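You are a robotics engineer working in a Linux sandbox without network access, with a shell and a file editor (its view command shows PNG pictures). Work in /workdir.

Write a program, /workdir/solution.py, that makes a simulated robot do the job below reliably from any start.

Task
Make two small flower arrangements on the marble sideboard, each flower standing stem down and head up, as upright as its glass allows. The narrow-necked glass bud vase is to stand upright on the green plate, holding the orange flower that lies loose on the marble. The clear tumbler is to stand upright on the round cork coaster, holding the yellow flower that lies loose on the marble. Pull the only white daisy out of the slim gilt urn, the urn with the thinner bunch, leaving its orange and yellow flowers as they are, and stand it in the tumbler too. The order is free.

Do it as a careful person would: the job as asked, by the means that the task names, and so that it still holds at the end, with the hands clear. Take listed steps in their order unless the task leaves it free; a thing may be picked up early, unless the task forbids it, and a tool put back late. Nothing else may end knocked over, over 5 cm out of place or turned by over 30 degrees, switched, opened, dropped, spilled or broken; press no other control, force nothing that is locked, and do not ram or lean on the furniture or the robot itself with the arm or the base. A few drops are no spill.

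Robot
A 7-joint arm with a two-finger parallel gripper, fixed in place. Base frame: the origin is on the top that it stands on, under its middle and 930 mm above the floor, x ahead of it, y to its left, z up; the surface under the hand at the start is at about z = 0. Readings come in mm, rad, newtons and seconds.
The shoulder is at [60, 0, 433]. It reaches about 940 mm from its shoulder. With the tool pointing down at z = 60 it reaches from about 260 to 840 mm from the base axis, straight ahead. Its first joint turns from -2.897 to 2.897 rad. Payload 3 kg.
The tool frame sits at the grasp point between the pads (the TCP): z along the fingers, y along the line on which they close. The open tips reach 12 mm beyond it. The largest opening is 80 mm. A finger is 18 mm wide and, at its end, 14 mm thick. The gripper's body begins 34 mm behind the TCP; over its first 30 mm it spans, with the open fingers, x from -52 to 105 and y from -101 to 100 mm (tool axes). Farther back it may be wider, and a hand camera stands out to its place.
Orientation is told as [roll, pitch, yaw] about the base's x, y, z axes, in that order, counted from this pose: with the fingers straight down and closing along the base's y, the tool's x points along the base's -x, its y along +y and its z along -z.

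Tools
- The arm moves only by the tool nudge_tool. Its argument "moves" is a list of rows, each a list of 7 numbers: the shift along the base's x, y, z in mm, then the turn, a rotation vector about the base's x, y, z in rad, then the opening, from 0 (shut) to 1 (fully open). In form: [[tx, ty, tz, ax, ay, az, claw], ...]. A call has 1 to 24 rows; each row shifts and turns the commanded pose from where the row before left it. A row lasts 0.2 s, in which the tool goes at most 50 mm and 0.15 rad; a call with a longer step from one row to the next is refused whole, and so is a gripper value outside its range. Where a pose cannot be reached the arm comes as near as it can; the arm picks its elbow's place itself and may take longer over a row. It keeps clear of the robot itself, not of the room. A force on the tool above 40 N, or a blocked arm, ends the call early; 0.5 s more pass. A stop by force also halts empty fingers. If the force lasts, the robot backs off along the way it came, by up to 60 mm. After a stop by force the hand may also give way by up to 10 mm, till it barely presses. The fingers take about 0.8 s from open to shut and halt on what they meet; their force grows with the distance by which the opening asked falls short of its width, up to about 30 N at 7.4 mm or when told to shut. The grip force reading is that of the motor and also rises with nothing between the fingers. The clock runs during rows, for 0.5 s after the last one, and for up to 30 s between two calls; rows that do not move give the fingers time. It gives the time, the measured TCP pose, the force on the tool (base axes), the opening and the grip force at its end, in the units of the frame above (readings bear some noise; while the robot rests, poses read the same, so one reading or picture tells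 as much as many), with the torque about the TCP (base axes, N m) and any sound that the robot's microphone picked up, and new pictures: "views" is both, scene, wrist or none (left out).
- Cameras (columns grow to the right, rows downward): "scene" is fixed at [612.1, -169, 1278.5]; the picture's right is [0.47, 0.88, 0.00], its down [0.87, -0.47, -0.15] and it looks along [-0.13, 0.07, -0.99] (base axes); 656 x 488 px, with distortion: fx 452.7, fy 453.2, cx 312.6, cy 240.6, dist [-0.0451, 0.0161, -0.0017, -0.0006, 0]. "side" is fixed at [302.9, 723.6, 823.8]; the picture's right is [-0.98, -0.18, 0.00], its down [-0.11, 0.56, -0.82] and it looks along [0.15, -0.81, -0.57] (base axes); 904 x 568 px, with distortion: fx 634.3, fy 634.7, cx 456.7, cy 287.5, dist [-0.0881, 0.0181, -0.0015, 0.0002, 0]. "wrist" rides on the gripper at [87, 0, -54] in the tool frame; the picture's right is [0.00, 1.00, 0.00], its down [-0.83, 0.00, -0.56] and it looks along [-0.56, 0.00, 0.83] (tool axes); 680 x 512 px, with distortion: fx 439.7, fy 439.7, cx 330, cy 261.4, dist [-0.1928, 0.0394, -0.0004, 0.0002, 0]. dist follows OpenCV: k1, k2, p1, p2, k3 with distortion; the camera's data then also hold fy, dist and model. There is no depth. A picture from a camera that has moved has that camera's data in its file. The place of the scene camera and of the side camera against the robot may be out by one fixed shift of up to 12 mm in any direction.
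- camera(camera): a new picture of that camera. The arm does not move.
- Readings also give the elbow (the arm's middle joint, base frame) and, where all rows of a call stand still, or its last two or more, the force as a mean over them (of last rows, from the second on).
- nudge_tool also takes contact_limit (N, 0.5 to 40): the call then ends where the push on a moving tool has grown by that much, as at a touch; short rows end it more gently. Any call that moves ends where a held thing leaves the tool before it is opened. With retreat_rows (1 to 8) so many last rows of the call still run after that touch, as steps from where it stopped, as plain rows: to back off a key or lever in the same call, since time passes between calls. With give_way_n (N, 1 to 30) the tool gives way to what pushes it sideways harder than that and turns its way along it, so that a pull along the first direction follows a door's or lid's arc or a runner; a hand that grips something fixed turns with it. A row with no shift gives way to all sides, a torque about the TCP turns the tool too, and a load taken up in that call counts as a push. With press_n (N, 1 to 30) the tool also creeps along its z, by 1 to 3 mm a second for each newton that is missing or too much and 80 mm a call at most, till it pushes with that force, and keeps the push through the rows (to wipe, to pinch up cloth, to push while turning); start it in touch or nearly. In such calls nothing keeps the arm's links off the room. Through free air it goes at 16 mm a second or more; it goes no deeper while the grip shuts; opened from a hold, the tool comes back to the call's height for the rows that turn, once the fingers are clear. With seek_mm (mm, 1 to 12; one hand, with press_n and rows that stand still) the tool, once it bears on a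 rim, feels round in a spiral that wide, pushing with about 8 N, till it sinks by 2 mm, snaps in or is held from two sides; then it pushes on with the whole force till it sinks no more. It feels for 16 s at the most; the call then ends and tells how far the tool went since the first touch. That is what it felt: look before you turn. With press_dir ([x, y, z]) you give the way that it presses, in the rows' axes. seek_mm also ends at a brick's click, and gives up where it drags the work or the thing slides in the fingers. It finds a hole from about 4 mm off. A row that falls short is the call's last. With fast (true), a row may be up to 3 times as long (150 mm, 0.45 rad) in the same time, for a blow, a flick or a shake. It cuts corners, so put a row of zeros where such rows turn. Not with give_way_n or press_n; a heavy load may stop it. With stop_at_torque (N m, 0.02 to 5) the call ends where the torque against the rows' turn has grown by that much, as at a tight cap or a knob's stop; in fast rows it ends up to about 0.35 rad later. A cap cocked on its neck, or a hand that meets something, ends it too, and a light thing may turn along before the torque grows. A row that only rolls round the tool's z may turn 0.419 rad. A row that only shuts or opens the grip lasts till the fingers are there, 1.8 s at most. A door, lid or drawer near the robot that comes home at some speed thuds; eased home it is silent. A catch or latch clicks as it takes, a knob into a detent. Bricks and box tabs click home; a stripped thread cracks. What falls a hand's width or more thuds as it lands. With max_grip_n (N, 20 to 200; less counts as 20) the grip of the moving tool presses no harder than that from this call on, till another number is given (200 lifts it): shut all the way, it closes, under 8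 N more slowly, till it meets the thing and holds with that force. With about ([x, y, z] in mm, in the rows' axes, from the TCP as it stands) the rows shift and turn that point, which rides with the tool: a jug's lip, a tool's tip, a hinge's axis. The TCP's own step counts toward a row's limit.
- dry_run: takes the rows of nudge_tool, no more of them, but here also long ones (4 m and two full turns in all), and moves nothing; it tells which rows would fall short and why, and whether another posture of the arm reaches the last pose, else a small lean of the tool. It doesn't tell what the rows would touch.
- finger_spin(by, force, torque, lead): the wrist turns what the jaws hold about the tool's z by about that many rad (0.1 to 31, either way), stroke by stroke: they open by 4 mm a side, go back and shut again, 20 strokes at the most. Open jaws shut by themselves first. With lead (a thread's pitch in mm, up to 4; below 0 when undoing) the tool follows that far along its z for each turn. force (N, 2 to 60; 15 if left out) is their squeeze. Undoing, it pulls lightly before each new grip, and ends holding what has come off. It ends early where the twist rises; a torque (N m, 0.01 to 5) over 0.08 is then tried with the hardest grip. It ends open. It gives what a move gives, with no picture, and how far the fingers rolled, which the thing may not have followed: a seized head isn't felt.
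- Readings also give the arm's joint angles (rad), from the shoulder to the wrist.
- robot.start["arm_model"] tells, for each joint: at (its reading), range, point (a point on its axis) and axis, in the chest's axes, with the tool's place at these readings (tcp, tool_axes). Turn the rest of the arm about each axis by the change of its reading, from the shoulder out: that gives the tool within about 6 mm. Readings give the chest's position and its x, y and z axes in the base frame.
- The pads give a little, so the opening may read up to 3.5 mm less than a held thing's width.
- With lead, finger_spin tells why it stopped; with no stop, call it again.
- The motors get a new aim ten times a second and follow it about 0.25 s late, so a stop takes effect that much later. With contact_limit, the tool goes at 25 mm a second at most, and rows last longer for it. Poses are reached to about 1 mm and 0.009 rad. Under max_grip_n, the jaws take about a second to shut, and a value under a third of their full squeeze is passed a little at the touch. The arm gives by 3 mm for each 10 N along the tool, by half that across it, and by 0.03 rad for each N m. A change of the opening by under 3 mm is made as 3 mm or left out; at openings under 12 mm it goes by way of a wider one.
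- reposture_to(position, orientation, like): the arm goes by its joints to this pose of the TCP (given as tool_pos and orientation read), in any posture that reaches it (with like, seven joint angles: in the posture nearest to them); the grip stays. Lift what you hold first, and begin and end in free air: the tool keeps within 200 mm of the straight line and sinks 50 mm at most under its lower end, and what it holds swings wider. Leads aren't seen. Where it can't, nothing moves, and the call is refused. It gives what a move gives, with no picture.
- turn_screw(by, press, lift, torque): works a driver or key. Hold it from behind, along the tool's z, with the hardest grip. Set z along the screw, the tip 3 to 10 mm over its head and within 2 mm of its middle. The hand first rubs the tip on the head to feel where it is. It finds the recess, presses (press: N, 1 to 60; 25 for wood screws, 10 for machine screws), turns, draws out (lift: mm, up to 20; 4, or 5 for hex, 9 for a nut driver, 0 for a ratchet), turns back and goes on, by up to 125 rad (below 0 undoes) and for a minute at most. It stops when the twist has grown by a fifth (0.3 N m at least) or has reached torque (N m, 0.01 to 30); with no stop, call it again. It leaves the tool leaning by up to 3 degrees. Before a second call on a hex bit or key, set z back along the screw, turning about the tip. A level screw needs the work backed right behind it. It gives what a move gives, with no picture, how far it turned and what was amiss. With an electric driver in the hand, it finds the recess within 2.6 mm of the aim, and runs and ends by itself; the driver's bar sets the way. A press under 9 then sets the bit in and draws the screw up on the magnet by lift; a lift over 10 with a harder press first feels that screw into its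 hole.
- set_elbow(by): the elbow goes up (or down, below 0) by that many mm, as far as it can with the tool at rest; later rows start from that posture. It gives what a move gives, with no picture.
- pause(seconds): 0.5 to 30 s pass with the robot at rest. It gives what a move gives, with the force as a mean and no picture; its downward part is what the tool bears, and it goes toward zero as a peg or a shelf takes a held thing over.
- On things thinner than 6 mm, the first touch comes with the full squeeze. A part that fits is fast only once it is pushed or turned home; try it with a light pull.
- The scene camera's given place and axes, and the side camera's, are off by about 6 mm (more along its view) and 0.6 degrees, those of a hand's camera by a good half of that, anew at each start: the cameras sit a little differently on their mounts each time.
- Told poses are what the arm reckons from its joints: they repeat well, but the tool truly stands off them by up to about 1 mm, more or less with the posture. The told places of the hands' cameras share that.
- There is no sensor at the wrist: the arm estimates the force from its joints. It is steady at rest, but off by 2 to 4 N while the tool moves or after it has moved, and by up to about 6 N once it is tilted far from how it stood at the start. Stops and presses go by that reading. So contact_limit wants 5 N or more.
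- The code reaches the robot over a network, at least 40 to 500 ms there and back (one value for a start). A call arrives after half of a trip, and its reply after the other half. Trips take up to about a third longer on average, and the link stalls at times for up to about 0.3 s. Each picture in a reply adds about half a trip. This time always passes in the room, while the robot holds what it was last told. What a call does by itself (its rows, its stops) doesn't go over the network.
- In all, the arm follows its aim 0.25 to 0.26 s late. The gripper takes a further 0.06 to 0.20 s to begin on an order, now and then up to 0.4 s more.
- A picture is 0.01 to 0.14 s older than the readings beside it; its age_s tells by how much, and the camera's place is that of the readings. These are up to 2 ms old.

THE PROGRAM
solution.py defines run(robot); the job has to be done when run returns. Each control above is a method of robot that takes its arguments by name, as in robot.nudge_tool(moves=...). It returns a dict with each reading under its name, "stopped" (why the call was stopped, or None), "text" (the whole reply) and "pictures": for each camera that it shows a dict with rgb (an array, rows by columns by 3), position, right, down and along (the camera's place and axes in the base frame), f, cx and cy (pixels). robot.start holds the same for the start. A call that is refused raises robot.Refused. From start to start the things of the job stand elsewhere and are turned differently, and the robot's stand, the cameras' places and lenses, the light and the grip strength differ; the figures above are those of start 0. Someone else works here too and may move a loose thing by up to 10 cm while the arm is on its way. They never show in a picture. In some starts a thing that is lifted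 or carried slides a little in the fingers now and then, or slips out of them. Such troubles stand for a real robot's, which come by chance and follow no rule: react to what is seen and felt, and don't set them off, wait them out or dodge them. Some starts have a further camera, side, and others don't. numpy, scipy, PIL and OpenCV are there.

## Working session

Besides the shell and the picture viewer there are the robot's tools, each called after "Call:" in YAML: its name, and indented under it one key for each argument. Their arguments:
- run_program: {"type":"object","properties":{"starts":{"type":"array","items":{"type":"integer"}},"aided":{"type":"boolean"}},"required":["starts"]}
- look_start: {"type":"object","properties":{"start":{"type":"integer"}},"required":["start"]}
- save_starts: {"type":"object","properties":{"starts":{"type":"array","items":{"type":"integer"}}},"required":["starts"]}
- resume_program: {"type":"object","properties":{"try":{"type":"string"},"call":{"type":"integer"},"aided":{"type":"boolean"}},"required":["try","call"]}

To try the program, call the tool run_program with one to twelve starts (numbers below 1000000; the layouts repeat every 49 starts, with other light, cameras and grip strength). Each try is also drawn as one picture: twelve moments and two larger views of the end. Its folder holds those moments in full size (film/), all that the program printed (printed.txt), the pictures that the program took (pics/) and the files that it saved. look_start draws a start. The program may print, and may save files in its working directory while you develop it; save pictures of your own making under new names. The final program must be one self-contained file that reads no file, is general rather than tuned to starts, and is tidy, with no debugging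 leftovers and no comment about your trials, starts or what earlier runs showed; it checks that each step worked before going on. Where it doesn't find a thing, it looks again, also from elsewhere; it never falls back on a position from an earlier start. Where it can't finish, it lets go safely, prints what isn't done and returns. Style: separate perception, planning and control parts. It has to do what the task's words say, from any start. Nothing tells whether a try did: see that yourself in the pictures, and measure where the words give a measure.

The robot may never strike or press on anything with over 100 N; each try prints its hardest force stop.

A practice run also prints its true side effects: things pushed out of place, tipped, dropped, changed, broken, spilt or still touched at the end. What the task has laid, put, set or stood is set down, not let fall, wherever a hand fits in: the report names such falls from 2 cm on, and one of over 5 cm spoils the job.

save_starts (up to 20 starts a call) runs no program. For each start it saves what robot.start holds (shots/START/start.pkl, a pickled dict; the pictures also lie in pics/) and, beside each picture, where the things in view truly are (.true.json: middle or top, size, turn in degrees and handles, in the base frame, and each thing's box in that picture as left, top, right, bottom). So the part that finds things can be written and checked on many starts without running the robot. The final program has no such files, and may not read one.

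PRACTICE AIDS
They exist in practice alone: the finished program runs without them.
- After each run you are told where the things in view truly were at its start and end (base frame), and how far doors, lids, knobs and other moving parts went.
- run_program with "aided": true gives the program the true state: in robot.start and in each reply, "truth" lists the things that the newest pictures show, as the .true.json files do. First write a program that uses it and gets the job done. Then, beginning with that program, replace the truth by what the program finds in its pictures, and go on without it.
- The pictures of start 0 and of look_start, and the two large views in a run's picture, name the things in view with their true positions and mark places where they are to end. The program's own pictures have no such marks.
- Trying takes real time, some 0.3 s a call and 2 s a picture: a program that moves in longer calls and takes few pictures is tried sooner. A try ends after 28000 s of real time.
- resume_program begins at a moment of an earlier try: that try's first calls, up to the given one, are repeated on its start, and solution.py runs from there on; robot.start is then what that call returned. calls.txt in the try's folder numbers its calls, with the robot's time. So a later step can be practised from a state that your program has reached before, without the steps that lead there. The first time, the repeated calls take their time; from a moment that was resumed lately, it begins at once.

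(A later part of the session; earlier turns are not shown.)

```bash
cd /workdir && cat src/36_moves.py
```

```text
# =============================================================================
# Planning: where to look from
# =============================================================================

CAMERA_AT, CAMERA_ALONG = np.array([86.7, 0.0, -53.7]), unit([-0.562, 0.0, 0.827])
AROUND = np.radians(np.arange(0, 360, 15))
SIGHT_PAST_FINGERS, SIGHT_PAST_BLOOM = 0.12, 0.39    # how far above the picture's middle to aim


def camera_pose(eye, along, right, raised=SIGHT_PAST_FINGERS):
    """The tool pose that puts the wrist camera at a point, sighting along a direction."""
    axes = tool_axes(along, right) @ tool_axes(turn(CLOSING, raised) @ CAMERA_ALONG, CLOSING).T
    return make_pose(axes, eye - axes @ CAMERA_AT)


def lookout_pose(azimuth):
    """A pose high and close to the robot's own axis, from which it sees as far as it can reach."""
    return camera_pose(heading(azimuth) * 280 + UP * 800, leaning(azimuth, 0.42), heading(azimuth), 0.15)


def look_options(layout, target, distance, hand, tilts, ignore=(), unlike=(), raised=SIGHT_PAST_FINGERS):
    """Poses from which the wrist camera sees a target with bare marble behind it.

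    Sights like those of some earlier views are avoided; things to ignore may be in the way of the sight.
    """
    room, sight_room = room_of(layout), room_of(layout, [*ignore, PLATE, COASTER])
    options = []
    for tilt, tilt_cost in tilts:
        for azimuth in AROUND[::2] if tilt else AROUND[:1]:
            along = leaning(azimuth, tilt)
            eye, ground = target - along * distance, target + along * target[2] / np.cos(tilt)
            if eye @ layout.marble.along < 60:
                continue
            line = np.linspace(eye, ground, 30)
            gap = min(sight_room.distance(line).min(), stand_distance(line).min() + 20)
            cost = tilt_cost + 3 * np.clip(1 - gap / 60, 0, 2) ** 2 + 3 * (not layout.marble.holds(ground, 30))
            cost += sum(8 * max(1 - angle_between(along, target - view.eye) / 0.7, 0) for view in unlike)
            for roll in AROUND[::3]:
                right = turn(along, roll) @ heading(azimuth + np.pi / 2)
                pose = camera_pose(eye, along, right, raised)
                same_roll = sum(0.5 * (1 + right @ view.pose[:3, 0]) for view in unlike[-2:])
                options.append(Manoeuvre([Leg(pose, room, hand)], cost + same_roll + 0.3 * (1 + pose[2, 2])))
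    return options


# =============================================================================
# Planning: moving a glass
# =============================================================================

APPROACH_OPENING = {VASE: 64.0, TUMBLER: 36.0}
SPINS = np.radians([0, 25, -25, 50, -50, 80, -80, 110, -110, 145, -145])
HOOK_DEPTH, HOOK_PULL = 16.0, 22.0      # how far a finger reaches past the tumbler's rim, and then draws it


@dataclass
class Grip:
    """The poses by which the open hand comes to shut on a glass, and the one in which it would hold it upright."""
    poses: list
    opening: float
    upright: np.ndarray
    cost: float
    push: float = 0.0   # what the hand may feel on its way in, in newtons


def pinch(axes, point):
    """The tool pose with some axes that has the middle of its pads at a point."""
    return make_pose(axes, point - axes[:, 2] * PAD_MIDDLE)


def glass_approach(glass, grip):
    """The two poses by which the open hand comes to a grip, and leaves it."""
    if glass is VASE:
        return shifted(grip, -grip[:3, 2] * 50 + UP * 20), shifted(grip, -grip[:3, 2] * 25)
    return shifted(grip, -grip[:3, 2] * 30 + UP * 40), shifted(grip, UP * 30)


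def on_wall(foot, axes, outward):
    """The tool pose, near some axes, that holds the tumbler's wall on one side."""
    axes = turn(np.cross(UP, outward), TUMBLER_TAPER) @ axes
    return pinch(axes, foot + outward * (TUMBLER.radius - 1.6) + UP * (TUMBLER.height - 11))


def plain_grips(glass, foot):
    """Grips on the vase's neck or the tumbler's wall, tilted so that the camera keeps looking down on the rim."""
    for azimuth, tilt in product(AROUND, np.radians([0, 15, 25, 35, 45, 55] + [68, 80] * (glass is VASE))):
        axes = tool_axes(leaning(azimuth, tilt), heading(azimuth - np.pi / 2))
        on_neck = pinch(axes, foot + UP * (glass.height - 20))
        for pose in [on_neck] if glass is VASE else [on_wall(foot, axes, side * axes[:, 1]) for side in (1, -1)]:
            yield Grip([*glass_approach(glass, pose), pose], APPROACH_OPENING[glass], pose, 1.2 * (tilt - 0.2) ** 2)


def hooking_grips(foot):
    """Grips on a far-off tumbler: a finger hooks the near rim and tips the glass into the wide open hand.

    At the very end of the arm's reach the finger stops short at first, and slides deeper as it draws.
    """
    asides, tilts = np.radians([0, 12, -12, 24, -24]), np.radians([38, 44])
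    for aside, tilt, side, short in product(asides, tilts, (1, -1), (0.0, 6.0, 11.0)):
        azimuth = bearing(foot - SHOULDER) + aside
        away, along = heading(azimuth), leaning(azimuth, tilt)
        axes = tool_axes(along, away * side)
        rim = foot + UP * TUMBLER.height - away * (TUMBLER.radius - 3.0)
        hook = make_pose(axes, rim - axes[:, 1] * side * FULL_OPENING / 2 + along * (HOOK_DEPTH - TIP_REACH))
        way_in = [shifted(hook, shift - along * short) for shift in (UP * 60 - away * 25, UP * 35, 0.0)]
        upright = on_wall(foot, tool_axes(-UP, away * side), -away)
        yield Grip([*way_in, shifted(hook, -away * HOOK_PULL)], FULL_OPENING, upright, 4.0 + short / 4, push=8.0)


def glass_picks(layout, glass, goal):
    """Legs: those of a grip, and the glass lifted."""
    foot, contents = layout.places[glass], layout.kinds_in(glass)
    whole_room, room, free_room = room_of(layout), room_of(layout, [glass]), room_of(layout, [glass, *contents])
    lean, options = turn_between(UP, layout.leans.get(glass, UP)), []
    for grip in [*plain_grips(glass, foot), *(hooking_grips(foot) if glass is TUMBLER and not contents else ())]:
        grip.poses = [turned_about(pose, lean, foot + UP * glass.height) for pose in grip.poses]
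        open_hand, full_hand = Hand(grip.opening), Hand(20.0, glass_load(layout, glass, grip.upright), near_top=True)
        at_goal = min(spin_cost(spin) + stretch_cost(greatest_bend(carried(grip.upright, foot, goal, spin)))
                      for spin in SPINS)
        legs = [Leg(pose, room if k else whole_room, open_hand) for k, pose in enumerate(grip.poses)]
        lifted = Leg(shifted(grip.poses[-1], UP * 20), free_room, full_hand)
        options.append(Manoeuvre(legs + [lifted], grip.cost + at_goal / 2, grip))
    return options


def spin_cost(spin):
    return 0.15 * spin ** 2


def carried(pose, foot, place, spin):
    """The tool's pose once the foot of the glass that it holds is at a place, spun about the upright."""
    return shifted(turned_about(pose, about_z(spin), foot), place - foot)


def glass_carries(layout, glass, held, load, pose, goal):
    """Ways to carry a glass upright to a goal, best low and over bare marble; held is its frame in the tool frame.

    Some first draw it back, from afar or from under a bunch.
    The last four legs: over the goal, set down, and two by which the open hand leaves.
    """
    carrying, setting, leaving = Hand(20.0, load, near_top=True), Hand(20.0), Hand(APPROACH_OPENING[glass])
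    aloft = [glass, *layout.kinds_in(glass)]
    room, low_room = room_of(layout, aloft), room_of(layout, [*aloft, PLATE, COASTER])
    clutter = room_of(layout, [*aloft, SUPPORT[glass]])
    axis, foot = (pose @ held)[:3, 2:].T
    upright, across = turned_about(pose, turn_between(axis, UP), foot), unit(np.cross(goal - foot, UP))
    options = []
    for spin in SPINS:
        down = carried(upright, foot, goal, spin)
        far, near = glass_approach(glass, down)
        ending = [Leg(down, room, setting), Leg(near, room, leaving), Leg(far, room, leaving)]
        if not np.isfinite(least_cost(Manoeuvre(ending))):
            continue
        for height, detour, drawn in product((40.0, 80.0, 125.0, 185.0), (0, 70, -70, 140, -140), (0, 50, 170)):
            start, end = at_height(foot - heading(bearing(pose[:3, 2])) * drawn, height), at_height(goal, height)
            middle = (start + end) / 2 + across * detour
            route = [start, (start + middle) / 2, middle, (middle + end) / 2, end]
            legs = [Leg(carried(upright, foot, place, spin * k / 4), room if drawn and not k else low_room, carrying)
                    for k, place in enumerate(route)]
            cost = spin_cost(spin) + (height - 40) / 25 + (abs(detour) + drawn) / 150
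            below = np.linspace([foot, *route[:-1]], route, 4) * [1, 1, 0] + UP * 10
            cost += 5 * (not layout.marble.holds(middle, 60)) + 8 * np.mean(clutter.distance(below) < 45)
            options.append(Manoeuvre([Leg(pose, low_room, setting)] + legs + ending, cost))
    return options


def held_frame(grip, foot):
    """The frame of a glass in that of the tool that holds it."""
    return np.linalg.inv(shifted(grip.upright, -foot))


def plan_glass_pick(layout, glass, goal, now, failed=()):
    """The pick from which a glass can best be carried to a goal."""
    def carry(pick):
        held, load = held_frame(pick.note, layout.places[glass]), glass_load(layout, glass, pick.note.upright)
        return cheapest(glass_carries(layout, glass, held, load, pick.poses[-1], goal), pick.last_joints, stay=True)
    return best_with_sequel(ranked(shunning(glass_picks(layout, glass, goal), failed), now, 16), carry)


# =============================================================================
# Planning: moving a flower
# =============================================================================

STEM_OPENING = 32.0
OPEN_TIPS = np.array([(x, side * (STEM_OPENING / 2 + 14), TIP_REACH) for x in (-9, 9) for side in (-1, 1)])
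DAISY_HOLD_IN_URN = 218.0
HOVER = 4.0     # the height of a stem's tip over a glass's floor while it is moved sideways


@dataclass(frozen=True)
class Seat:
    """How a flower is brought to rest in its glass. Radii count towards the wall that it leans on."""
    tip_radius: float
    lean: float
    way_in: tuple       # the tip's radius above the glass, low in it, and before the last slow stretch


# The straight yellow flower stays up by the tumbler's wall if no gap is left there: it is eased a little beyond it.
# The daisy's bent stem is steady only across the tumbler, with its tip in the floor's far corner and its bend down.
SEATS = {ORANGE: Seat(0.0, 0.0, (0.0, 0.0, 0.0)),
         YELLOW: Seat(36.0, 0.055, (12.0, 20.0, 27.0)),
         DAISY: Seat(-30.5, 0.68, (-4.0, -25.0, -29.0))}
AS_PICKED = Flower.pointing(YELLOW, [-YELLOW.hold, 0, PAD_MIDDLE], heading(0), UP).frame


@dataclass
class Stance:
    """A flower as it is to stand, and the way from its glass's axis to the wall that it rests on."""
    flower: Flower
    out: np.ndarray
    cost: float = 0.0


def room_below(layout, pose):
    """How far the tips of the fingers, open for a stem, are above what is below them."""
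    tips = to_base(pose, OPEN_TIPS)
    return (tips[:, 2] - layout.surface(tips)).min()


def ways_free(flower, glass, draws):
    """Ways by which a flower comes free: two shifts and their cost.

    It best leaves a glass along its own stem, which may lie under another. A lying one may be drawn back as it rises.
    """
    if glass is None:
        return [(UP * 35 - heading(bearing(flower.upper_axis)) * drawn, UP * 35, drawn / 100) for drawn in draws]
    to_rim = flower.axis * glass.depth / flower.axis[2]
    return [(to_rim * part + UP * 5, UP * (25 + glass.depth * (1 - part)), 5 * (1 - part)) for part in (1.0, 0.6, 0.2)]


def stem_picks(layout, flower, holds, pitches, sides=(1,), draws=(0.0,)):
    """Picks of a flower that lies, or leans in a glass, at some distances from its tip.

    On side 1 the camera is towards the head.
    Legs: before the stem, at it, and two by which the flower comes free of the marble or the glass.
    """
    glass = layout.holder_of(flower)
    room, hand = room_of(layout, [flower.kind]), Hand(STEM_OPENING, near_top=glass is None)
    rolls = wrap(AROUND) if glass else np.radians(np.arange(-72, 73, 12))
    options = []
    for hold, side in product(holds, sides):
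        stem = unit(flower.at(hold + 1) - flower.at(hold))
        square = tool_axes(-np.cross(stem, np.cross(UP, stem)), np.cross(stem, UP) * side)
        for pitch, roll, (loosen, lift, cost) in product(pitches, rolls, ways_free(flower, glass, draws)):
            axes = turn(stem, roll) @ turn(square[:, 1], -pitch) @ square
            grip = pinch(axes, flower.at(hold))
            raised = max(2.0 - room_below(layout, grip), 0.0)
            if raised > 5.0:
                continue
            grip = shifted(grip, -axes[:, 2] * raised)
            full = Hand(5.0, NO_LOAD if glass else flower_load(flower.in_frame(grip)), near_top=True)
            legs = [Leg(shifted(grip, -axes[:, 2] * 70), room, hand), Leg(grip, room, hand),
                    Leg(shifted(grip, loosen), room, hand), Leg(shifted(grip, loosen + lift), room, full)]
            cost += 12 * pitch ** 2 + (1 if glass else 8) * roll ** 2 + raised / 3
            options.append(Manoeuvre(legs, cost + np.sqrt((flower.kind.hold - hold) / 10)))
    return options


def urn_picks(layout, daisy):
    """Picks of the daisy's stem from over the middle of the bunch, with the camera on top.

    Legs: before the stem, at it, drawn out of the holder, above the bunch.
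    """
    room, hand = room_of(layout, [DAISY]), Hand(STEM_OPENING)
    options = []
    for aside in np.radians([0, 8, -8, 16, -16, 25, -25]):
        azimuth = bearing(daisy.frame[:3, 0]) + aside
        for pitch in np.radians([30, 34, 38, 42]):
            along = leaning(azimuth, np.pi / 2 - pitch)
            grip = pinch(tool_axes(along, np.cross(along, daisy.upper_axis)), daisy.at(DAISY_HOLD_IN_URN))
            lifts = [HOLDER_TOP - HOLDER_FLOOR + 15, BUNCH_TOP - HOLDER_FLOOR + 25]
            shifts = [UP * 14 - heading(azimuth) * 35, 0.0] + [UP * lift for lift in lifts]
            legs = [Leg(shifted(grip, shift), room, hand) for shift in shifts]
            options.append(Manoeuvre(legs, 3 * aside ** 2 + 6 * (pitch - np.radians(30))))
    return options


def plan_flower_pick(layout, flower, now, failed=()):
    """The best pick from which a flower can go into its glass: just below its head, which the camera then sees."""
    holds, pitches = (flower.kind.hold, flower.kind.hold - 10), np.radians([0, 10, -10, 20])
    in_urn = layout.holder_of(flower) is SLIM_URN
    picks = urn_picks(layout, flower) if in_urn else stem_picks(layout, flower, holds, pitches)
    return cheapest(shunning(picks, failed), now)


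def realigned(poses, old, new):
    """Poses that were planned round one estimate of a flower, moved to another."""
    hold = old.at(old.kind.hold)
    matrix, shift = turn_between(old.upper_axis, new.upper_axis), new.at(new.kind.hold) - hold
    return [shifted(turned_about(pose, matrix, hold), shift) for pose in poses]


def pinched(held):
    """A flower in the tool frame, once the closing pads have turned and pushed its stem into their plane."""
    stem = held.upper_axis
    between = held.head + stem * ((UP * PAD_MIDDLE - held.head) @ stem)
    motion = turned_about(np.eye(4), turn_between(stem, stem * [1, 0, 1]), between)
    return held.moved(shifted(motion, -between * [0, 1, 0]))


def crowding(layout, flower):
    """How unwelcome it is that a flower in the tumbler is so near to the other one, or to the vase."""
    low, cost = np.linspace(0, 100, 11), 0.0
    for other in (layout.flowers[kind] for kind in layout.kinds_in(TUMBLER)):
        stems = np.linalg.norm(flower.at(low)[:, None] - other.at(low), axis=-1).min()
        cost += 20 * max(1 - stems / 28, 0) ** 2 + 3 * (max(95 - level_gap(flower.head, other.head), 0) / 20) ** 2
    if layout.knows(VASE):
        cost += 6 * max(1 - level_gap(flower.head, layout.places[VASE]) / 260, 0) ** 2
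    return cost + 4 * (not layout.marble.holds(flower.head, 60))


def stem_rolls(held):
    """How far a held flower may be rolled about its stem in its glass, with the cost of each.

    The yellow one best has the pads square to the wall. A daisy that is held from its side may be left to roll itself.
    """
    fingers = bearing(held.frame[2, :2])
    if held.kind is YELLOW:
        spins = np.radians([0, 15, -15, 40, -40, 180, 165, -165, 140, -140])
        return [(spin - fingers, 14 * np.sin(spin) ** 2) for spin in spins]
    most = abs(fingers) if held.kind is DAISY else 0.0
    return [(-roll * np.sign(fingers), 4 * roll) for roll in np.arange(0.0, most + 0.01, 0.5)]


def stances(layout, held):
    """The ways in which a held flower may stand in its glass."""
    kind, glass, seat = held.kind, GLASS_FOR[held.kind], SEATS[held.kind]
    floor = layout.places[glass] + UP * glass.floor
    off_centre, found = floor - layout.places.get(SUPPORT[glass], floor), []
    for azimuth, (roll, cost) in product(AROUND, stem_rolls(held)):
        out = heading(azimuth)
        tip, axis = floor + out * seat.tip_radius, -leaning(azimuth + np.pi, seat.lean)
        flower = Flower.pointing(kind, tip, axis, heading(azimuth + roll))
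        nudging = max(off_centre @ out - 3.0, 0.0) / 3 if kind is YELLOW else 0.0
        found.append(Stance(flower, out, cost + nudging + (crowding(layout, flower) if glass is TUMBLER else 0.0)))
    return found


def insertion(layout, held, stance, rooms=None):
    """Legs: the tip above the glass, low in it, hovering over its floor, and at its place."""
    kind, seat = held.kind, SEATS[held.kind]
    room, open_room = rooms or insertion_rooms(layout, kind)
    down = stance.flower.frame @ np.linalg.inv(held.frame)
    above, low, hovering = (shifted(down, stance.out * (radius - seat.tip_radius) + UP * height)
                            for radius, height in zip(seat.way_in, (GLASS_FOR[kind].depth + 24, 14.0, HOVER)))
    full, upper = Hand(5.0, flower_load(held), True), Hand(5.0, flower_load(held, kind.hold))
    legs = [Leg(above, open_room, full), Leg(low, open_room, full), Leg(hovering, room, upper), Leg(down, room, upper)]
    return Manoeuvre(legs, stance.cost, stance)


def insertion_rooms(layout, kind):
    return room_of(layout, [kind]), room_of(layout, [kind, GLASS_FOR[kind], PLATE, COASTER])


def retreats(layout, kind, pose):
    """Ways for the open hand to leave a flower; the yellow one back and down, from under a head that might sink."""
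    room, hand, options = room_of(layout, [kind]), Hand(), []
    back = -pose[:3, 2]
    if kind is not YELLOW:
        clear = shifted(pose, back * 75)
        for rise in (130.0, 90.0, 50.0):
            legs = [Leg(stop, room, hand) for stop in (pose, clear, shifted(clear, UP * rise))]
            options.append(Manoeuvre(legs, (130 - rise) / 60))
        return options
    for sink in (45.0, 25.0, 0.0):
        clear = shifted(pose, heading(bearing(back)) * 75 - UP * sink)
        for aside in (0.0, 0.35, -0.35, 0.7, -0.7):
            for length in (140.0, 100.0, 60.0, 10.0):
                away = shifted(clear, heading(bearing(back) + aside) * length)
                legs = [Leg(stop, room, hand) for stop in (pose, clear, away, shifted(away, UP * (130 + sink)))]
                options.append(Manoeuvre(legs, 2 * aside ** 2 + (45 - sink) / 30 + (140 - length) / 50))
    return options


def plan_insertion(layout, held, now):
    """The best way to stand a held flower in its glass and to get away; the daisy leaves room for the others."""
    def later(flowers):
        after = replace(layout, flowers=flowers)
        return sum(effort(after, kind, now) for kind in (YELLOW, ORANGE)) / 2 if held.kind is DAISY else 0.0

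    def sequel(option):
        retreat = cheapest(retreats(layout, held.kind, option.poses[-1]), option.last_joints, stay=True)
        return retreat and replace(retreat, cost=retreat.cost + later({**layout.flowers, DAISY: option.note.flower}))
    rooms = insertion_rooms(layout, held.kind)
    options = [insertion(layout, held, stance, rooms) for stance in stances(layout, held)]
    count = len(AROUND) if held.kind is DAISY else 10
    return best_with_sequel(ranked(options, now, count), sequel, 0.3 + later(layout.flowers))


def effort(layout, kind, now):
    """What it will cost to pick up a marigold and to stand it in its glass, if that is yet to be done."""
    if not layout.knows(kind) or not layout.knows(GLASS_FOR[kind]) or layout.is_done(kind):
        return 0.0
    others = replace(layout, flowers={other: flower for other, flower in layout.flowers.items() if other is not kind})
    plans = plan_flower_pick(layout, layout.flowers[kind], now), plan_insertion(others, Flower(kind, AS_PICKED), now)
    return sum(plan.cost if plan else 40.0 for plan in plans)


def lay_downs(layout, held):
    """Ways to lay a held flower on the bare marble. Legs: above its place, at it, the open hand risen."""
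    room, full, empty = room_of(layout, [held.kind]), Hand(5.0, flower_load(held), near_top=True), Hand(STEM_OPENING)
    in_tool, span = tool_axes(held.head - held.tip, CLOSING * np.sign(held.axis[0])), norm(held.head - held.tip)
    options = []
    for tip in Chart.over(layout.marble, 90.0).points.reshape(-1, 3) + UP * STEM_RADIUS:
        for azimuth in AROUND[::3]:
            chord = heading(azimuth) * span + UP * (RESTING_HEAD - STEM_RADIUS)
            if layout.marble.holds([tip, tip + chord], 90).all():
                axes = tool_axes(chord, heading(azimuth - np.pi / 2)) @ in_tool.T
                down = make_pose(axes, tip - axes @ held.tip)
                down = shifted(down, UP * max(6.0 - room_below(layout, down), 0.0))
                above = shifted(down, UP * 70)
                options.append(Manoeuvre([Leg(above, room, full), Leg(down, room, full), Leg(above, room, empty)]))
    return options


def plan_lay_down(layout, held, now):
    """The best way to lay a held flower down where it can be picked up well."""
    def pick(option):
        return plan_flower_pick(layout, held.moved(option.poses[1]), option.last_joints)
    return best_with_sequel(ranked(lay_downs(layout, held), now, 12), pick)


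def plan_flower_rescue(layout, flower, now, failed):
    """The best pick of any sort from which a flower that rests in a tight place can be laid down elsewhere."""
    def lay_down(pick):
        return plan_lay_down(layout, flower.in_frame(pick.poses[1]), pick.last_joints)
    holds, pitches = np.linspace(50.0, flower.kind.hold, 6), np.radians(np.arange(-48, 49, 12))
    picks = stem_picks(layout, flower, holds, pitches, (1, -1), (0.0, 60.0))
    return best_with_sequel(ranked(shunning(picks, failed), now, 20), lay_down, 3.0)
```

```bash
cd /workdir && cat src/15_things.py src/26_held.py src/40_control.py; cat x/peek.py; cat x/devwrap.py
```

```text
# =============================================================================
# The things and their sizes
# =============================================================================

@dataclass(frozen=True)
class Round:
    """A round thing, known in pictures by the circle of its upper edge."""
    name: str
    radius: float
    height: float
    floor: float    # height of the face that it carries things on
    rings: tuple    # its outline, as rings: inner, outer, low, high, rounding

    @property
    def depth(self):
        return self.height - self.floor


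@dataclass(frozen=True)
class Urn:
    name: str
    looks: tuple    # where petals are, and are not: inner, outer, height, weight
    rings: tuple


@dataclass(frozen=True)
class Kind:
    """A kind of flower. Lengths run along the stem from its tip."""
    name: str
    length: float   # to the middle of the head
    knee: float     # to the bend in the stem
    bend: float
    hold: float     # to where the fingers take it
    most_lean: float    # at which it counts as standing well in its glass

    def points(self, distance):
        """Points of the stem, in the flower's frame."""
        upper = np.maximum(np.asarray(distance, float) - self.knee, 0)
        return np.stack([upper * np.sin(self.bend), 0 * upper, distance - upper * (1 - np.cos(self.bend))], axis=-1)

    def ring(self, distance, radius, count):
        """Points round the upper stem, in the flower's frame."""
        return self.points(distance) + circle_points(np.zeros(3), radius, count) @ turn([0, 1, 0], self.bend).T


VASE = Round('bud vase', 11.0, 149.7, 12.0, ((0, 15, 0, 68, 20), (0, 0, 60, 138, 14)))
TUMBLER = Round('tumbler', 38.8, 91.2, 12.0, ((0, 38, 0, 90, 3),))
PLATE = Round('green plate', 99.2, 19.5, 6.0, ((0, 96, 0, 4, 3), (75, 97, 0, 17, 3)))
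COASTER = Round('cork coaster', 50.3, 3.0, 6.0, ((0, 48, 0, 4, 2),))
SWAY = Round('room that a flower may fall into', 0.0, 0.0, 0.0, ((0, 150, 130, 240, 45),))
SUPPORT = {TUMBLER: COASTER, VASE: PLATE}
OFF_CENTRE = {PLATE: 16.0, COASTER: 10.0}   # how far from its middle an empty glass may stand
NUDGES = 8.0                                # and how much farther one that flowers have been put in
TUMBLER_TAPER, RIM_WIDTH, FOOT_RADIUS = 0.06, 4.5, 32.0

SLIM_URN = Urn('slim urn', ((100, 128, 360, 1.0), (72, 92, 235, 0.8), (142, 165, 350, -0.8), (0, 55, 250, -1.0)),
               ((0, 72, 0, 100, 5), (0, 70, 120, 240, 30), (0, 108, 290, 300, 36), (116, 116, 330, 366, 31)))
FULL_URN = Urn('full urn', ((120, 155, 340, 1.0), (0, 45, 5, 0.7), (190, 220, 340, -0.9), (75, 105, 0, -0.4)),
               ((0, 72, 0, 100, 5), (0, 80, 130, 240, 35), (0, 0, 330, 330, 182)))
FULL_URN_BODIES = (((51, 8),), ((77, 128), (110, 243)),     # its foot, bowl and bunch as circles: radius, height
                   ((140, 239), (165, 284), (171, 322), (161, 372), (131, 415), (86, 448), (30, 465)))
HOLDER_FLOOR, HOLDER_TOP, BUNCH_TOP = 184.0, 236.0, 397.0
HOLDER_PLAY = 0.016     # the lean of a stem in its hole of the urn's holder

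ORANGE = Kind('orange flower', 222.0, 120.0, 0.0, 172.0, 0.3)
YELLOW = Kind('yellow flower', 222.0, 120.0, 0.0, 172.0, 0.3)
DAISY = Kind('white daisy', 262.0, 120.0, 0.218, 208.0, 0.77)
GLASS_FOR = {DAISY: TUMBLER, YELLOW: TUMBLER, ORANGE: VASE}
STEM_RADIUS, HEAD_RADIUS = 2.5, 33.0
LEAF_DEPTH = 30.0       # the leaves begin this far below the middle of a head
DISC_RISE, DISC_RADIUS = 4.0, 8.5       # the daisy's yellow disc, above the middle of its head
RESTING_HEAD = 22.5     # the middle of a lying flower's head above the marble
UPENDED_HEAD, UPENDED_RISE = 16.0, (-0.72, -0.5)    # the same for one on its face, and the slope of its stem
MARBLE_DEPTH, WORK_LENGTH = 692.0, 1000.0
MIRROR_FRAME = 62.0     # how far the mirror's frame stands out from the wall
SCONCE_AT = (-690.0, 110.0)     # along the wall from the slim urn, and out from the wall
SCONCE_RING = (0, 290, 590, 1100, 20)


@dataclass
class Flower:
    """A flower's frame has its origin at the tip, z up the stem and x the way that the stem bends."""
    kind: Kind
    frame: np.ndarray

    @classmethod
    def pointing(cls, kind, tip, axis, bend_way):
        return cls(kind, make_pose(tool_axes(axis, np.cross(axis, bend_way)), tip))

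    @property
    def tip(self):
        return self.frame[:3, 3]

    @property
    def axis(self):
        return self.frame[:3, 2]

    @property
    def upper_axis(self):
        return self.axis * np.cos(self.kind.bend) + self.frame[:3, 0] * np.sin(self.kind.bend)

    @property
    def head(self):
        return self.at(self.kind.length)

    def at(self, distance):
        return to_base(self.frame, self.kind.points(distance))

    def moved(self, pose):
        return Flower(self.kind, pose @ self.frame)

    def in_frame(self, pose):
        return self.moved(np.linalg.inv(pose))

    def outline(self):
        """Convex bodies that cover the head and the stem."""
        kind = self.kind
        head = [kind.ring(kind.length + rise, radius, 16) for rise, radius in ((10, 20), (2, 36), (-LEAF_DEPTH, 18))]
        stem = [kind.ring(distance, 3 * STEM_RADIUS, 6) for distance in (0, kind.knee, kind.hold)]
        return [to_base(self.frame, np.vstack(rings)) for rings in (head, stem)]


@dataclass
class Marble:
    """The sideboard's top: a strip between the wall and the front edge."""
    outward: np.ndarray
    front: float

    @property
    def back(self):
        return self.front - MARBLE_DEPTH

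    @property
    def along(self):
        """The way along the wall that lies ahead of the robot."""
        across = np.cross(UP, self.outward)
        return across * np.sign(across[0])

    def holds(self, points, margin=0.0):
        depth = np.asarray(points) @ self.outward
        return (depth > self.back + margin) & (depth < self.front - margin)


@dataclass
class Layout:
    """Where things are believed to be. A place is the middle of a thing's foot."""
    marble: Marble = None
    urns: dict = field(default_factory=dict)
    places: dict = field(default_factory=dict)
    flowers: dict = field(default_factory=dict)
    leans: dict = field(default_factory=dict)   # the axis of a glass that rests aslant; its place is under its rim
    bumps: list = field(default_factory=list)   # balls, centre and radius, where the arm met something unforeseen
    held: object = None     # the glass, or the kind of flower, that is in the hand

    def surface(self, points):
        """The height of the marble, the coaster or the plate under some points."""
        heights = np.zeros(np.shape(points)[:-1])
        for support in SUPPORT.values():
            if support in self.places:
                out = np.linalg.norm((points - self.places[support])[..., :2], axis=-1) / support.radius
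                heights = np.where(out < 1, np.interp(out, [0.65, 1], [support.floor, support.height]), heights)
        return heights

    def floor_of(self, holder):
        """The middle and the radius of the floor on which stems stand in a glass or urn."""
        if holder is SLIM_URN:
            return self.urns[holder] + UP * HOLDER_FLOOR, 45.0
        return self.places[holder] + UP * holder.floor, 31.0 if holder is TUMBLER else 24.0

    def holder_of(self, flower):
        """The glass or urn that a flower stands in, if any."""
        if flower.axis[2] > 0.5:
            for glass in filter(self.knows, SUPPORT):
                if level_gap(flower.tip, self.places[glass]) < 48 and flower.tip[2] < glass.height:
                    return glass
            if flower.tip[2] > HOLDER_FLOOR - 10 and level_gap(flower.tip, self.urns[SLIM_URN]) < 60:
                return SLIM_URN
        return None

    def kinds_in(self, glass):
        return [kind for kind, flower in self.flowers.items() if self.holder_of(flower) is glass]

    def knows(self, thing):
        return thing in self.urns or thing in self.places or thing in self.flowers

    def is_done(self, thing):
        """Whether a glass stands on its support, or a flower upright in its glass."""
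        if thing in SUPPORT:
            support, leeway = SUPPORT[thing], NUDGES * bool(self.kinds_in(thing))
            return (self.knows(thing) and self.knows(support)
                    and level_gap(self.places[thing], self.places[support]) < OFF_CENTRE[support] + leeway)
        return (thing in self.kinds_in(GLASS_FOR[thing])
                and angle_between(self.flowers[thing].axis, UP) < thing.most_lean)


# =============================================================================
# Perception: a flower in the hand
# =============================================================================

def edge_field(view, kind):
    """The edges of a picture, as vectors of twice their angle: the same whichever side is the lighter."""
    light = blurred(np.log((view.rgb[:, :, 2] if kind is DAISY else view.rgb[:, :, :2].mean(axis=2)) + 0.05), 1.0)
    slope = cv2.Scharr(light, -1, 1, 0, scale=1 / 32) + 1j * cv2.Scharr(light, -1, 0, 1, scale=1 / 32)
    edges = slope ** 2 / (np.abs(slope) ** 2 + 0.015 ** 2)
    return np.dstack([edges.real, edges.imag]).astype(np.float32)


def disc_near(view, point):
    """The middle pixel of a held daisy's disc, near some point; even in shade the disc has next to no blue."""
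    red, _, blue = cv2.split(blurred(view.rgb, 1.5))
    yellow = cv2.morphologyEx((blue < 0.19 * red).astype(np.uint8), cv2.MORPH_OPEN, np.ones((7, 7), np.uint8))
    _, _, stats, middles = cv2.connectedComponentsWithStats(yellow)
    size, near = 2 * DISC_RADIUS / view.mm_per_pixel(point), view.project(point)
    for (_, _, width, height, area), middle in zip(stats[1:], middles[1:]):
        if 0.65 * size < height < 1.5 * size and area > 0.55 * width * height and norm(middle - near) < size:
            return middle
    return None


class HeadTracker:
    """Tells how a flower has slid between the pads since it was gripped, from the edges of its petals and its disc.

    A slide is a shift along the tool's x and z, a turn about its y and z at the pads' middle,
    and the share by which the head has widened between the fingers.
    """

    DOME, DOME_SUNK = np.array([35.0, 21.0, 13.0]), 5.0     # half sizes of a head between the fingers
    LEAST_EDGES, LEAST_MATCH = 50, 0.07

    def __init__(self, view, pose, held):
        self.held, self.slide = held, np.zeros(5)
        self.likely = np.array([1.6 if held.kind is DAISY else 4.0, 0.3, 0.12, 0.005, 0.03])
        self.camera = np.linalg.inv(pose) @ view.pose
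        dome = pose @ make_pose(tool_axes(held.upper_axis, CLOSING), held.at(held.kind.length - self.DOME_SUNK))
        edges = edge_field(view, held.kind)
        colour = np.maximum(view.petal, view.marble * (held.kind is DAISY))
        pixels = np.argwhere((np.linalg.norm(edges, axis=2) > 0.6) & (blurred(colour, 1.5) > 0.25))[:, ::-1]
        eye, rays = to_local(dome, view.eye) / self.DOME, view.rays(pixels) @ dome[:3, :3] / self.DOME
        nearest = -(rays @ eye) / (rays ** 2).sum(axis=1)
        inside = 1 - ((eye + rays * nearest[:, None]) ** 2).sum(axis=1)
        depth = nearest - np.sqrt(np.maximum(inside, 0) / (rays ** 2).sum(axis=1))
        keep = np.random.default_rng(3).permutation(np.flatnonzero(inside > -0.1))[:1500]
        self.points = to_local(pose, to_base(dome, (eye + rays * depth[:, None])[keep] * self.DOME))
        self.edges = edges[pixels[keep, 1], pixels[keep, 0]]
        top = to_base(pose, held.at(held.kind.length + DISC_RISE))
        pixel = disc_near(view, top) if held.kind is DAISY else None
        self.disc = None if pixel is None else to_local(pose, view.eye + view.rays(pixel) * norm(top - view.eye))

    @staticmethod
    def motions(slides):
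        poses = np.tile(np.eye(4), (len(slides), 1, 1))
        poses[:, :3, :3] = Rotation.from_rotvec(slides[:, [2, 2, 3]] * [0, 1, 1]).as_matrix()
        poses[:, :3, 3] = slides[:, [0, 0, 1]] * [1, 0, 1] + (UP - poses[:, :3, 2]) * PAD_MIDDLE
        return poses

    def pixels(self, view, points, slides):
        poses = np.linalg.inv(self.camera) @ self.motions(slides)
        poses[:, :3, 1] *= 1 + slides[:, 4:]
        points = points @ poses[:, :3, :3].transpose(0, 2, 1) + poses[:, None, :3, 3]
        return view.pixels(points[..., :2] / np.maximum(points[..., 2:], 1)).astype(np.float32)

    def matches(self, view, edges, slides, count=1500):
        found = cv2.remap(edges, self.pixels(view, self.points[:count], slides), None, cv2.INTER_LINEAR)
        return (found * self.edges[:count]).sum(axis=2).mean(axis=1)

    def best_slide(self, view, edges, disc):
        random = np.random.default_rng(4)
        slides = self.slide + np.vstack([np.zeros(5), random.normal(size=(3000, 5)) * self.likely * 1.3])
        for blur in (5.0, 3.5, 2.5, 1.5, 1.0, 0.7, 0.5):
            details = blurred(edges, blur) - blurred(edges, 4 * blur + 4)
            scores = self.matches(view, details, slides, 500 if blur > 2 else 1500)
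            scores *= 1 - 0.015 * ((slides / self.likely) ** 2).sum(axis=1)
            if disc is not None:
                scores /= 1 + ((self.pixels(view, self.disc[None], slides)[:, 0, 1] - disc[1]) / (4 + blur)) ** 2
            kept = slides[np.argsort(-scores)[:int(2 + 3 * blur)]]
            shake = random.normal(size=(400, 5)) * random.random((400, 1)) * [0.2, 0.08, 0.008, 0.002, 0.01] * blur
            shake[:, 2] += shake[:, 0] * 0.013
            slides = np.vstack([kept, kept[random.integers(len(kept), size=400)] + shake])
        return slides[0]

    def follow(self, view):
        """The flower in the tool frame as a new picture shows it, if it does."""
        if len(self.points) < self.LEAST_EDGES:
            return None
        edges, disc = edge_field(view, self.held.kind), None
        if self.disc is not None:
            last = to_base(view.pose @ np.linalg.inv(self.camera) @ self.motions(self.slide[None])[0], self.disc)
            disc = disc_near(view, last)
        if disc is None or abs(disc[1] - view.project(last)[1]) > 5.0:
            self.slide = self.best_slide(view, edges, disc)
        if disc is None and self.matches(view, edges, self.slide[None])[0] < self.LEAST_MATCH:
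            return None
        return self.held.moved(self.motions(self.slide[None])[0])


# =============================================================================
# Control: the robot's calls
# =============================================================================

TOUCH_FORCE, BUMP_FORCE = 6.0, 9.0
EMPTY_OPENING = 0.5


class Setback(Exception):
    """A step did not go as planned."""


class Arm:
    """Moves the tool and keeps the newest readings."""

    def __init__(self, robot):
        self.robot = robot
        self.reading = robot.start
        self.asked_opening = FULL_OPENING

    @property
    def pose(self):
        axes = Rotation.from_euler('xyz', self.reading['orientation']).as_matrix() @ TOOL_DOWN
        return make_pose(axes, self.reading['tool_pos'])

    @property
    def joints(self):
        return np.array(self.reading['joint angles'], float)

    @property
    def opening(self):
        return float(self.reading['opening'])

    @property
    def grips(self):
        return self.asked_opening == 0 and self.opening > EMPTY_OPENING

    def send(self, steps, views='none', **limits):
        """Runs steps (shift and turn) as rows, and tells why they stopped early, if they did."""
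        rows = [[float(v) for v in step] + [self.asked_opening / FULL_OPENING] for step in steps]
        for first in range(0, len(rows), 24):
            self.reading = self.robot.nudge_tool(moves=rows[first:first + 24], views=views, **limits)
            if self.reading['stopped']:
                return self.reading['stopped']
        return None

    def glide(self, poses, step=25.0, contact=None):
        """Moves straight from pose to pose; with contact, a push of so many newtons ends the move."""
        steps, before = [], self.pose
        for goal in poses:
            for pose in poses_between(before, goal, step, min(step / 250, 0.14)):
                steps.append([*(pose[:3, 3] - before[:3, 3]), *rotvec(pose[:3, :3] @ before[:3, :3].T)])
                before = pose
        return self.send(steps, **({} if contact is None else {'contact_limit': contact}))

    def move(self, poses, step=25.0, contact=None):
        """Like glide, where nothing should end the move early."""
        stop = self.glide(poses, step, contact)
        if stop:
            raise Setback(f'a move ended early ({stop})')

    def touch(self, pose, step=2.5):
        """Moves towards a pose, and tells whether something was met on the way."""
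        return bool(self.glide([pose], step, TOUCH_FORCE))

    def set_opening(self, opening):
        if opening != self.asked_opening:
            self.asked_opening = opening
            self.send(np.zeros((3, 6)))

    def hop(self, joints):
        pose = tool_pose(joints)
        angles = Rotation.from_matrix(pose[:3, :3] @ TOOL_DOWN).as_euler('xyz')
        try:
            self.reading = self.robot.reposture_to(position=pose[:3, 3].tolist(), orientation=angles.tolist(),
                                                   like=joints.tolist())
        except self.robot.Refused:
            return self.glide([tool_pose(q) for q in np.linspace(self.joints, joints, 7)[1:]], 40.0)
        return self.reading['stopped']

    def travel(self, way, on_bump):
        """Follows a way by the joints; if something stops the arm, it goes back to where it last was free."""
        for joints in short_hops(way):
            before = self.joints
            if stop := self.hop(joints):
                if 'held thing' not in stop:
                    on_bump()
                self.hop(before)
                raise Setback(f'a move ended early ({stop})')

    def picture(self, camera):
        self.send(np.zeros((1, 6)), views=camera)
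        return self.reading['pictures'][camera]




def run(robot):
    arm=Arm(robot); arm.asked_opening=0.0
    def look(tag,cam='wrist'):
        arm.send(np.zeros((1,6)),views=cam)
        print(tag,arm.reading['time_s'],arm.pose[:3,3],arm.opening,arm.reading['ft_force'],[(t['name'][-8:],t.get('centre'),t.get('tilt')) for t in _truth(arm.reading) if 'centre' in t and t['name'] in('tumbler','spare silk marigold') and level_gap(np.array(t['centre']),np.array([580,-180,0]))<150])
    look('held')
    for k in range(4):
        arm.set_opening(26.0); look('open'); robot.pause(seconds=2); look('open')
        arm.set_opening(0.0); look('shut')
    arm.set_opening(26.0); look('open'); arm.set_opening(80.0); look('wide');  robot.pause(seconds=5); look('wide')


# ---- development logging ----
import pickle, sys, time, traceback
np.set_printoptions(precision=1,suppress=True,linewidth=220)
_out=open('dev.txt','w'); _log=[]; _true={}; _J=[None]
def print(*a):
    _out.write(' '.join(str(x) for x in a)+'\n'); _out.flush()
def _t(): return _J[0].arm.reading['time_s']
def _truth(r):
    t=r.get('truth') if hasattr(r,'get') else None
    return [] if t is None else t['things'] if isinstance(t,dict) else t
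_KEEP=('bud vase','tumbler','side plate','coaster','silk daisy','spare silk marigold')
_pic=Arm.picture
def _picture(self,camera):
    p=_pic(self,camera); f=sys._getframe(2); names=[]
    while f and f.f_code.co_name not in('_attempt','run'): names.append(f.f_code.co_name); f=f.f_back
    names=[n for n in names if n not in('attempt','wrapped')]
    if _J[0] is None: _J[0]=sys._getframe(1).f_locals['self']
    j=_J[0]; th=[t for t in _truth(self.reading) if t['name'] in _KEEP]
    _log.append(dict(label=f'{len(_log)} '+'<'.join(names[:2]),camera=camera,pose=self.pose,opening=self.opening,joints=self.joints,things=th,t=_t(),
        held=j.layout.held and j.layout.held.name,flower=None if j.flower is None else j.flower.frame,mount=j.observer.mount.error.copy(),
        marble=j.layout.marble and (j.layout.marble.outward,j.layout.marble.front),urns={k.name:v for k,v in j.layout.urns.items()},places={k.name:v for k,v in j.layout.places.items()},flowers={k.name:v.frame for k,v in j.layout.flowers.items()}))
    print(f'   [{_log[-1]["label"]}] t {_t():.0f} open {self.opening}')
    for t in th:
        if t['name'] in _KEEP[:4] and ('centre' in t or t['name'] in _KEEP[2:4]):
            c=np.array(t.get('centre',t.get('top')),float); old=_true.get(t['name']); _true[t['name']]=c
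            if j.layout.held and j.layout.held.name==t['name']: print('      true in hand',to_local(self.pose,c),'tilt',t.get('tilt'))
            elif old is not None and level_gap(old,c)>2.5: print('      CHANGED',t['name'],old,'->',c,t.get('tilt'))
    return p
Arm.picture=_picture
def _wrap(cls,name,show):
    f=getattr(cls,name)
    def wrapped(self,*a,**k):
        r=f(self,*a,**k); show(self,r,*a,**k); return r
    setattr(cls,name,wrapped)
_N={VASE:'bud vase',TUMBLER:'tumbler',PLATE:'side plate',COASTER:'coaster'}
def _deg(f): return round(np.degrees(angle_between(f.axis,UP)),1)
def _near(p):
    th=[t for t in _log[-1]['things'] if 'silk' in t['name'] and 'centre' in t]
    if not th: return ''
    t=min(th,key=lambda t:norm(t['centre']-p)); return f"true tilt {t.get('tilt')} off {p-t['centre']}"
_wrap(Observer,'spot',lambda s,r,thing,view,reach=0: print('      spot',thing.name,r,s.layout.places[thing],'err',(s.layout.places[thing]-_true[_N[thing]])[:2] if _N[thing] in _true else ''))
_wrap(Observer,'lies_still',lambda s,r,*a: print('      lies_still',r))
_wrap(Observer,'shows_flower',lambda s,r,*a: print('      shows_flower',r))
_wrap(FlowerSearch,'best',lambda s,r,*a: print('      match',s.kind.name,s.holder and s.holder.name,len(s.views),f'{r[1]:.2f} {r[2]:.2f}',*(() if r[0] is None else ('tilt',_deg(r[0]),'tip',r[0].tip-(s.layout.floor_of(s.holder)[0] if s.holder else 0),_near(r[0].at(114.5)) if r[2]>.2 else ''))))
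_wrap(HeadTracker,'follow',lambda s,r,*a: print('      track',s.slide*[1,1,57.3,57.3,100],f'{s.matches(a[0],edge_field(a[0],s.held.kind),s.slide[None])[0]:.2f} tilt',r and _deg(r.moved(_J[0].arm.pose)),r and _near(r.moved(_J[0].arm.pose).at(114.5))))
_wrap(Arm,'touch',lambda s,r,*a: print('      touch',r,'short',round(norm(a[0][:3,3]-s.pose[:3,3]),1),s.reading['stopped'],s.reading['ft_force']))
_wrap(Arm,'send',lambda s,r,*a,**k: r and 'as much as was asked' not in r and print('      STOP',s.reading['time_s'],r,s.pose[:3,3],s.reading['ft_force']))
_wrap(Arm,'hop',lambda s,r,*a,**k: r and print('      STOP hop',s.reading['time_s'],r))
_wrap(Looker,'begin',lambda s,r,m,what: (m.cost>2.5 or np.abs(s.arm.joints-m.joints).max()>.15) and print('      begin',what,f'cost {m.cost:.1f} posture off {np.abs(s.arm.joints-m.joints).max():.2f}'))
_att=Job.attempt
def _attempt(self,method,thing):
    print(f'{method.__name__} {getattr(thing,"name","")} t {_t():.0f} cpu {time.process_time():.0f} mount {self.observer.mount.error*[1,1,1,57,57,57]}')
    _att(self,method,thing)
Job.attempt=_attempt
def run(robot):
    j=Job(robot)
    try: j.run()
    except Exception: print(traceback.format_exc())
    finally: print('END t',_t()); pickle.dump(_log,open('log.pkl','wb'))
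```

```bash
cd /workdir && ls runs | tail -5; ls runs/070*/pics; cat runs/070*/dev.txt | cut -c1-220 | grep -v '^   \[' | head -30; cat src/20_camera.py | sed -n 1,140p
```

```text
068_start1021
068_start1022
068_start1023
069_start1014
070_start1014
182_wrist.json
182_wrist.png
183_wrist.json
183_wrist.png
185_wrist.json
185_wrist.png
187_wrist.json
187_wrist.png
189_wrist.json
189_wrist.png
191_wrist.json
191_wrist.png
194_wrist.json
194_wrist.png
196_wrist.json
196_wrist.png
198_wrist.json
198_wrist.png
200_wrist.json
200_wrist.png
202_wrist.json
202_wrist.png
204_wrist.json
204_wrist.png
207_wrist.json
207_wrist.png
209_wrist.json
209_wrist.png
211_wrist.json
211_wrist.png
213_wrist.json
213_wrist.png
215_wrist.json
215_wrist.png
held 268.3 [ 546.9 -146.2  187.1] 1.1 [2.8, 3.5, 3.4] [('tumbler', [577.0, -176.0, 52.0], 0), ('marigold', [550.0, -151.0, 131.0], 3)]
open 270.7 [ 546.3 -146.6  186.7] 26.3 [2.4, 3.1, 1.5] [('tumbler', [577.0, -176.0, 52.0], 0), ('marigold', [555.0, -147.0, 132.0], 5)]
open 274.1 [ 546.3 -146.6  186.7] 26.3 [2.4, 3.1, 1.7] [('tumbler', [577.0, -176.0, 52.0], 0), ('marigold', [555.0, -147.0, 132.0], 5)]
shut 276.4 [ 546.3 -146.6  186.7] 1.1 [2.5, 3.0, 1.7] [('tumbler', [577.0, -176.0, 52.0], 0), ('marigold', [550.0, -152.0, 132.0], 5)]
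open 278.8 [ 546.3 -146.6  186.6] 26.3 [2.4, 3.1, 1.4] [('tumbler', [577.0, -176.0, 52.0], 0), ('marigold', [551.0, -144.0, 124.0], 23)]
open 282.1 [ 546.3 -146.6  186.6] 26.3 [2.5, 2.9, 1.4] [('tumbler', [577.0, -177.0, 52.0], 0), ('marigold', [551.0, -144.0, 124.0], 23)]
shut 284.3 [ 546.3 -146.6  186.6] 0.0 [2.3, 3.0, 1.6] [('tumbler', [577.0, -177.0, 52.0], 0), ('marigold', [550.0, -144.0, 124.0], 23)]
open 286.5 [ 546.3 -146.6  186.5] 26.0 [2.4, 3.0, 1.7] [('tumbler', [577.0, -177.0, 52.0], 0), ('marigold', [550.0, -144.0, 123.0], 23)]
open 289.8 [ 546.3 -146.6  186.5] 26.0 [2.4, 2.8, 1.7] [('tumbler', [577.0, -177.0, 52.0], 0), ('marigold', [550.0, -144.0, 123.0], 23)]
shut 292.2 [ 546.3 -146.6  186.5] 0.0 [2.5, 3.1, 1.5] [('tumbler', [577.0, -177.0, 52.0], 0), ('marigold', [550.0, -144.0, 123.0], 23)]
open 294.6 [ 546.3 -146.5  186.4] 26.0 [2.3, 3.2, 1.5] [('tumbler', [577.0, -177.0, 52.0], 0), ('marigold', [550.0, -144.0, 123.0], 23)]
open 297.9 [ 546.3 -146.5  186.4] 26.0 [2.4, 3.0, 1.5] [('tumbler', [577.0, -177.0, 52.0], 0), ('marigold', [550.0, -144.0, 123.0], 23)]
shut 300.3 [ 546.3 -146.5  186.4] 0.0 [2.5, 2.9, 1.6] [('tumbler', [577.0, -177.0, 52.0], 0), ('marigold', [550.0, -144.0, 123.0], 23)]
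open 302.6 [ 546.3 -146.5  186.3] 26.0 [2.4, 3.1, 1.5] [('tumbler', [577.0, -177.0, 52.0], 0), ('marigold', [550.0, -144.0, 123.0], 23)]
wide 305.2 [ 546.3 -146.5  186.3] 80.1 [2.4, 3.1, 1.7] [('tumbler', [577.0, -177.0, 52.0], 0), ('marigold', [550.0, -144.0, 123.0], 23)]
wide 311.6 [ 546.3 -146.5  186.3] 80.1 [2.5, 3.0, 1.5] [('tumbler', [577.0, -177.0, 52.0], 0), ('marigold', [550.0, -144.0, 123.0], 23)]
# =============================================================================
# Perception: pictures
# =============================================================================

MOUNT_PLAY = 16.0   # how much nearer or farther than told the wrist camera may be


def ramp(value, low, high):
    """0 at low, 1 at high, straight between."""
    return np.clip((value - low) / (high - low), 0, 1)


def within(value, low, high, edge):
    return ramp(value, low - edge, low) * ramp(value, high + edge, high)


def blurred(image, sigma):
    return cv2.GaussianBlur(image, (0, 0), sigma)


def filtered(image, kernel):
    return cv2.filter2D(image, -1, kernel, borderType=cv2.BORDER_CONSTANT)


def white_balanced(rgb):
    """A picture scaled so that the marble, or whatever else is pale, is neutral and of brightness 1."""
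    pixels = rgb[::4, ::4].reshape(-1, 3) + np.float32(1)
    high, low = pixels.max(axis=1), pixels.min(axis=1)
    pale = pixels[(low > 0.66 * high) & (high > 90) & (high < 250)]
    if len(pale) < 50:
        return (rgb + np.float32(1)) / np.float32(170)
    white = np.median(pale / pale.mean(axis=1, keepdims=True), axis=0) * np.median(pale)
    return np.minimum((rgb + 1.0) / white, 256 / white.max()).astype(np.float32)


@dataclass
class Sightings:
    """The wrist camera's sights of an unmoved circle's centre: told poses, and rays in the camera's frame."""
    height: float
    poses: list = field(default_factory=list)
    rays: list = field(default_factory=list)

    def hits(self, correction):
        """Where the rays meet the circle's level, and one over the noise of each."""
        poses = np.array(self.poses) @ correction
        rays = np.einsum('nij,nj->ni', poses[:, :3, :3], self.rays)
        lengths = (self.height - poses[:, 2, 3]) / rays[:, 2]
        return poses[:, :2, 3] + rays[:, :2] * lengths[:, None], -rays[:, 2] / (0.4 + lengths / 700)


class Mount:
    """How the wrist camera truly sits against its told place, learned from circles seen from several sides."""

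    SPREAD = np.array([3.0] * 3 + [0.005] * 3)

    def __init__(self):
        self.error, self.pose, self.series = np.zeros(6), np.eye(4), []

    @staticmethod
    def correction(error):
        return make_pose(Rotation.from_rotvec(error[3:]).as_matrix(), error[:3])

    def misses(self, error):
        """By how many times their noise the rays of each series miss their common centre."""
        misses = [error / self.SPREAD]
        for sightings in self.series:
            hits, weights = sightings.hits(self.correction(error))
            misses.append(((hits - np.average(hits, 0, weights ** 2)) * weights[:, None]).ravel())
        return np.concatenate(misses)

    def leeway(self, *sightings):
        """How far apart some series of sights of an unmoved thing may place it."""
        settled = sum(len(known.rays) - 1 for known in self.series) > 7
        return (3.5 if settled else 6.5) * sum(1 / sights.hits(self.pose)[1].max() for sights in sightings)

    def adjust(self):
        self.error = optimize.least_squares(self.misses, self.error, x_scale=self.SPREAD, loss='soft_l1').x
        self.pose = self.correction(self.error)


class View:
    """A picture with its camera, and maps of how well each pixel matches a material."""

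    def __init__(self, picture, mount=None):
        self.rgb = white_balanced(np.asarray(picture['rgb'])[:, :, :3])
        axes = Rotation.from_matrix(np.column_stack([picture['right'], picture['down'], picture['along']]))
        self.told, self.mount = make_pose(axes.as_matrix(), picture['position']), mount
        self.trust = 0.25 if mount is None else 1.0     # a fixed camera's place is known only roughly
        self.focal = np.array([picture['f'], picture.get('fy', picture['f'])], float)
        self.middle = np.array([picture['cx'], picture['cy']], float)
        self.dist = np.array(picture.get('dist', np.zeros(5)), float)
        self.size = np.array(self.rgb.shape[1::-1])
        self.widest = np.abs(self.undistort(np.array([[0, 0], [0, 1], [1, 0], [1, 1]]) * self.size)).max(axis=0) * 1.05
        self.open = np.pad(np.ones(self.size[::-1] - 4, np.float32), 2)

    @property
    def pose(self):
        return self.told if self.mount is None else self.told @ self.mount.pose

    @property
    def eye(self):
        return self.pose[:3, 3]

    def distort(self, flat):
        k1, k2, p1, p2, k3 = self.dist
        x, y = flat[..., 0], flat[..., 1]
        r2 = x * x + y * y
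        gain = 1 + r2 * (k1 + r2 * (k2 + r2 * k3))
        return np.stack([x * gain + 2 * p1 * x * y + p2 * (r2 + 2 * x * x),
                         y * gain + 2 * p2 * x * y + p1 * (r2 + 2 * y * y)], axis=-1)

    def undistort(self, pixels):
        target = (np.asarray(pixels, float) - self.middle) / self.focal
        flat = target.copy()
        for _ in range(20):
            flat = np.clip(flat + target - self.distort(flat), -1.6, 1.6)
        return flat

    def pixels(self, flat):
        return self.distort(flat) * self.focal + self.middle

    def project(self, points):
        """Pixels (column, row) of points; those out of sight fall just outside the picture."""
        local = to_local(self.pose, points)
        flat = np.clip(local[..., :2] / np.maximum(local[..., 2:], 1e-3), -self.widest, self.widest)
        return self.pixels(flat)

    def rays(self, pixels):
        flat = self.undistort(pixels)
        return unit(np.concatenate([flat, np.ones_like(flat[..., :1])], axis=-1)) @ self.pose[:3, :3].T

    def on_level(self, point, z):
        """Where the sight of a point meets the level plane at height z."""
        return self.eye + (point - self.eye) * (z - self.eye[2]) / (point[2] - self.eye[2])

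    def mm_per_pixel(self, points):
        return np.linalg.norm(points - self.eye, axis=-1) / self.focal[0]

    def hull(self, points):
        return cv2.convexHull(self.project(points).astype(np.int32))
```

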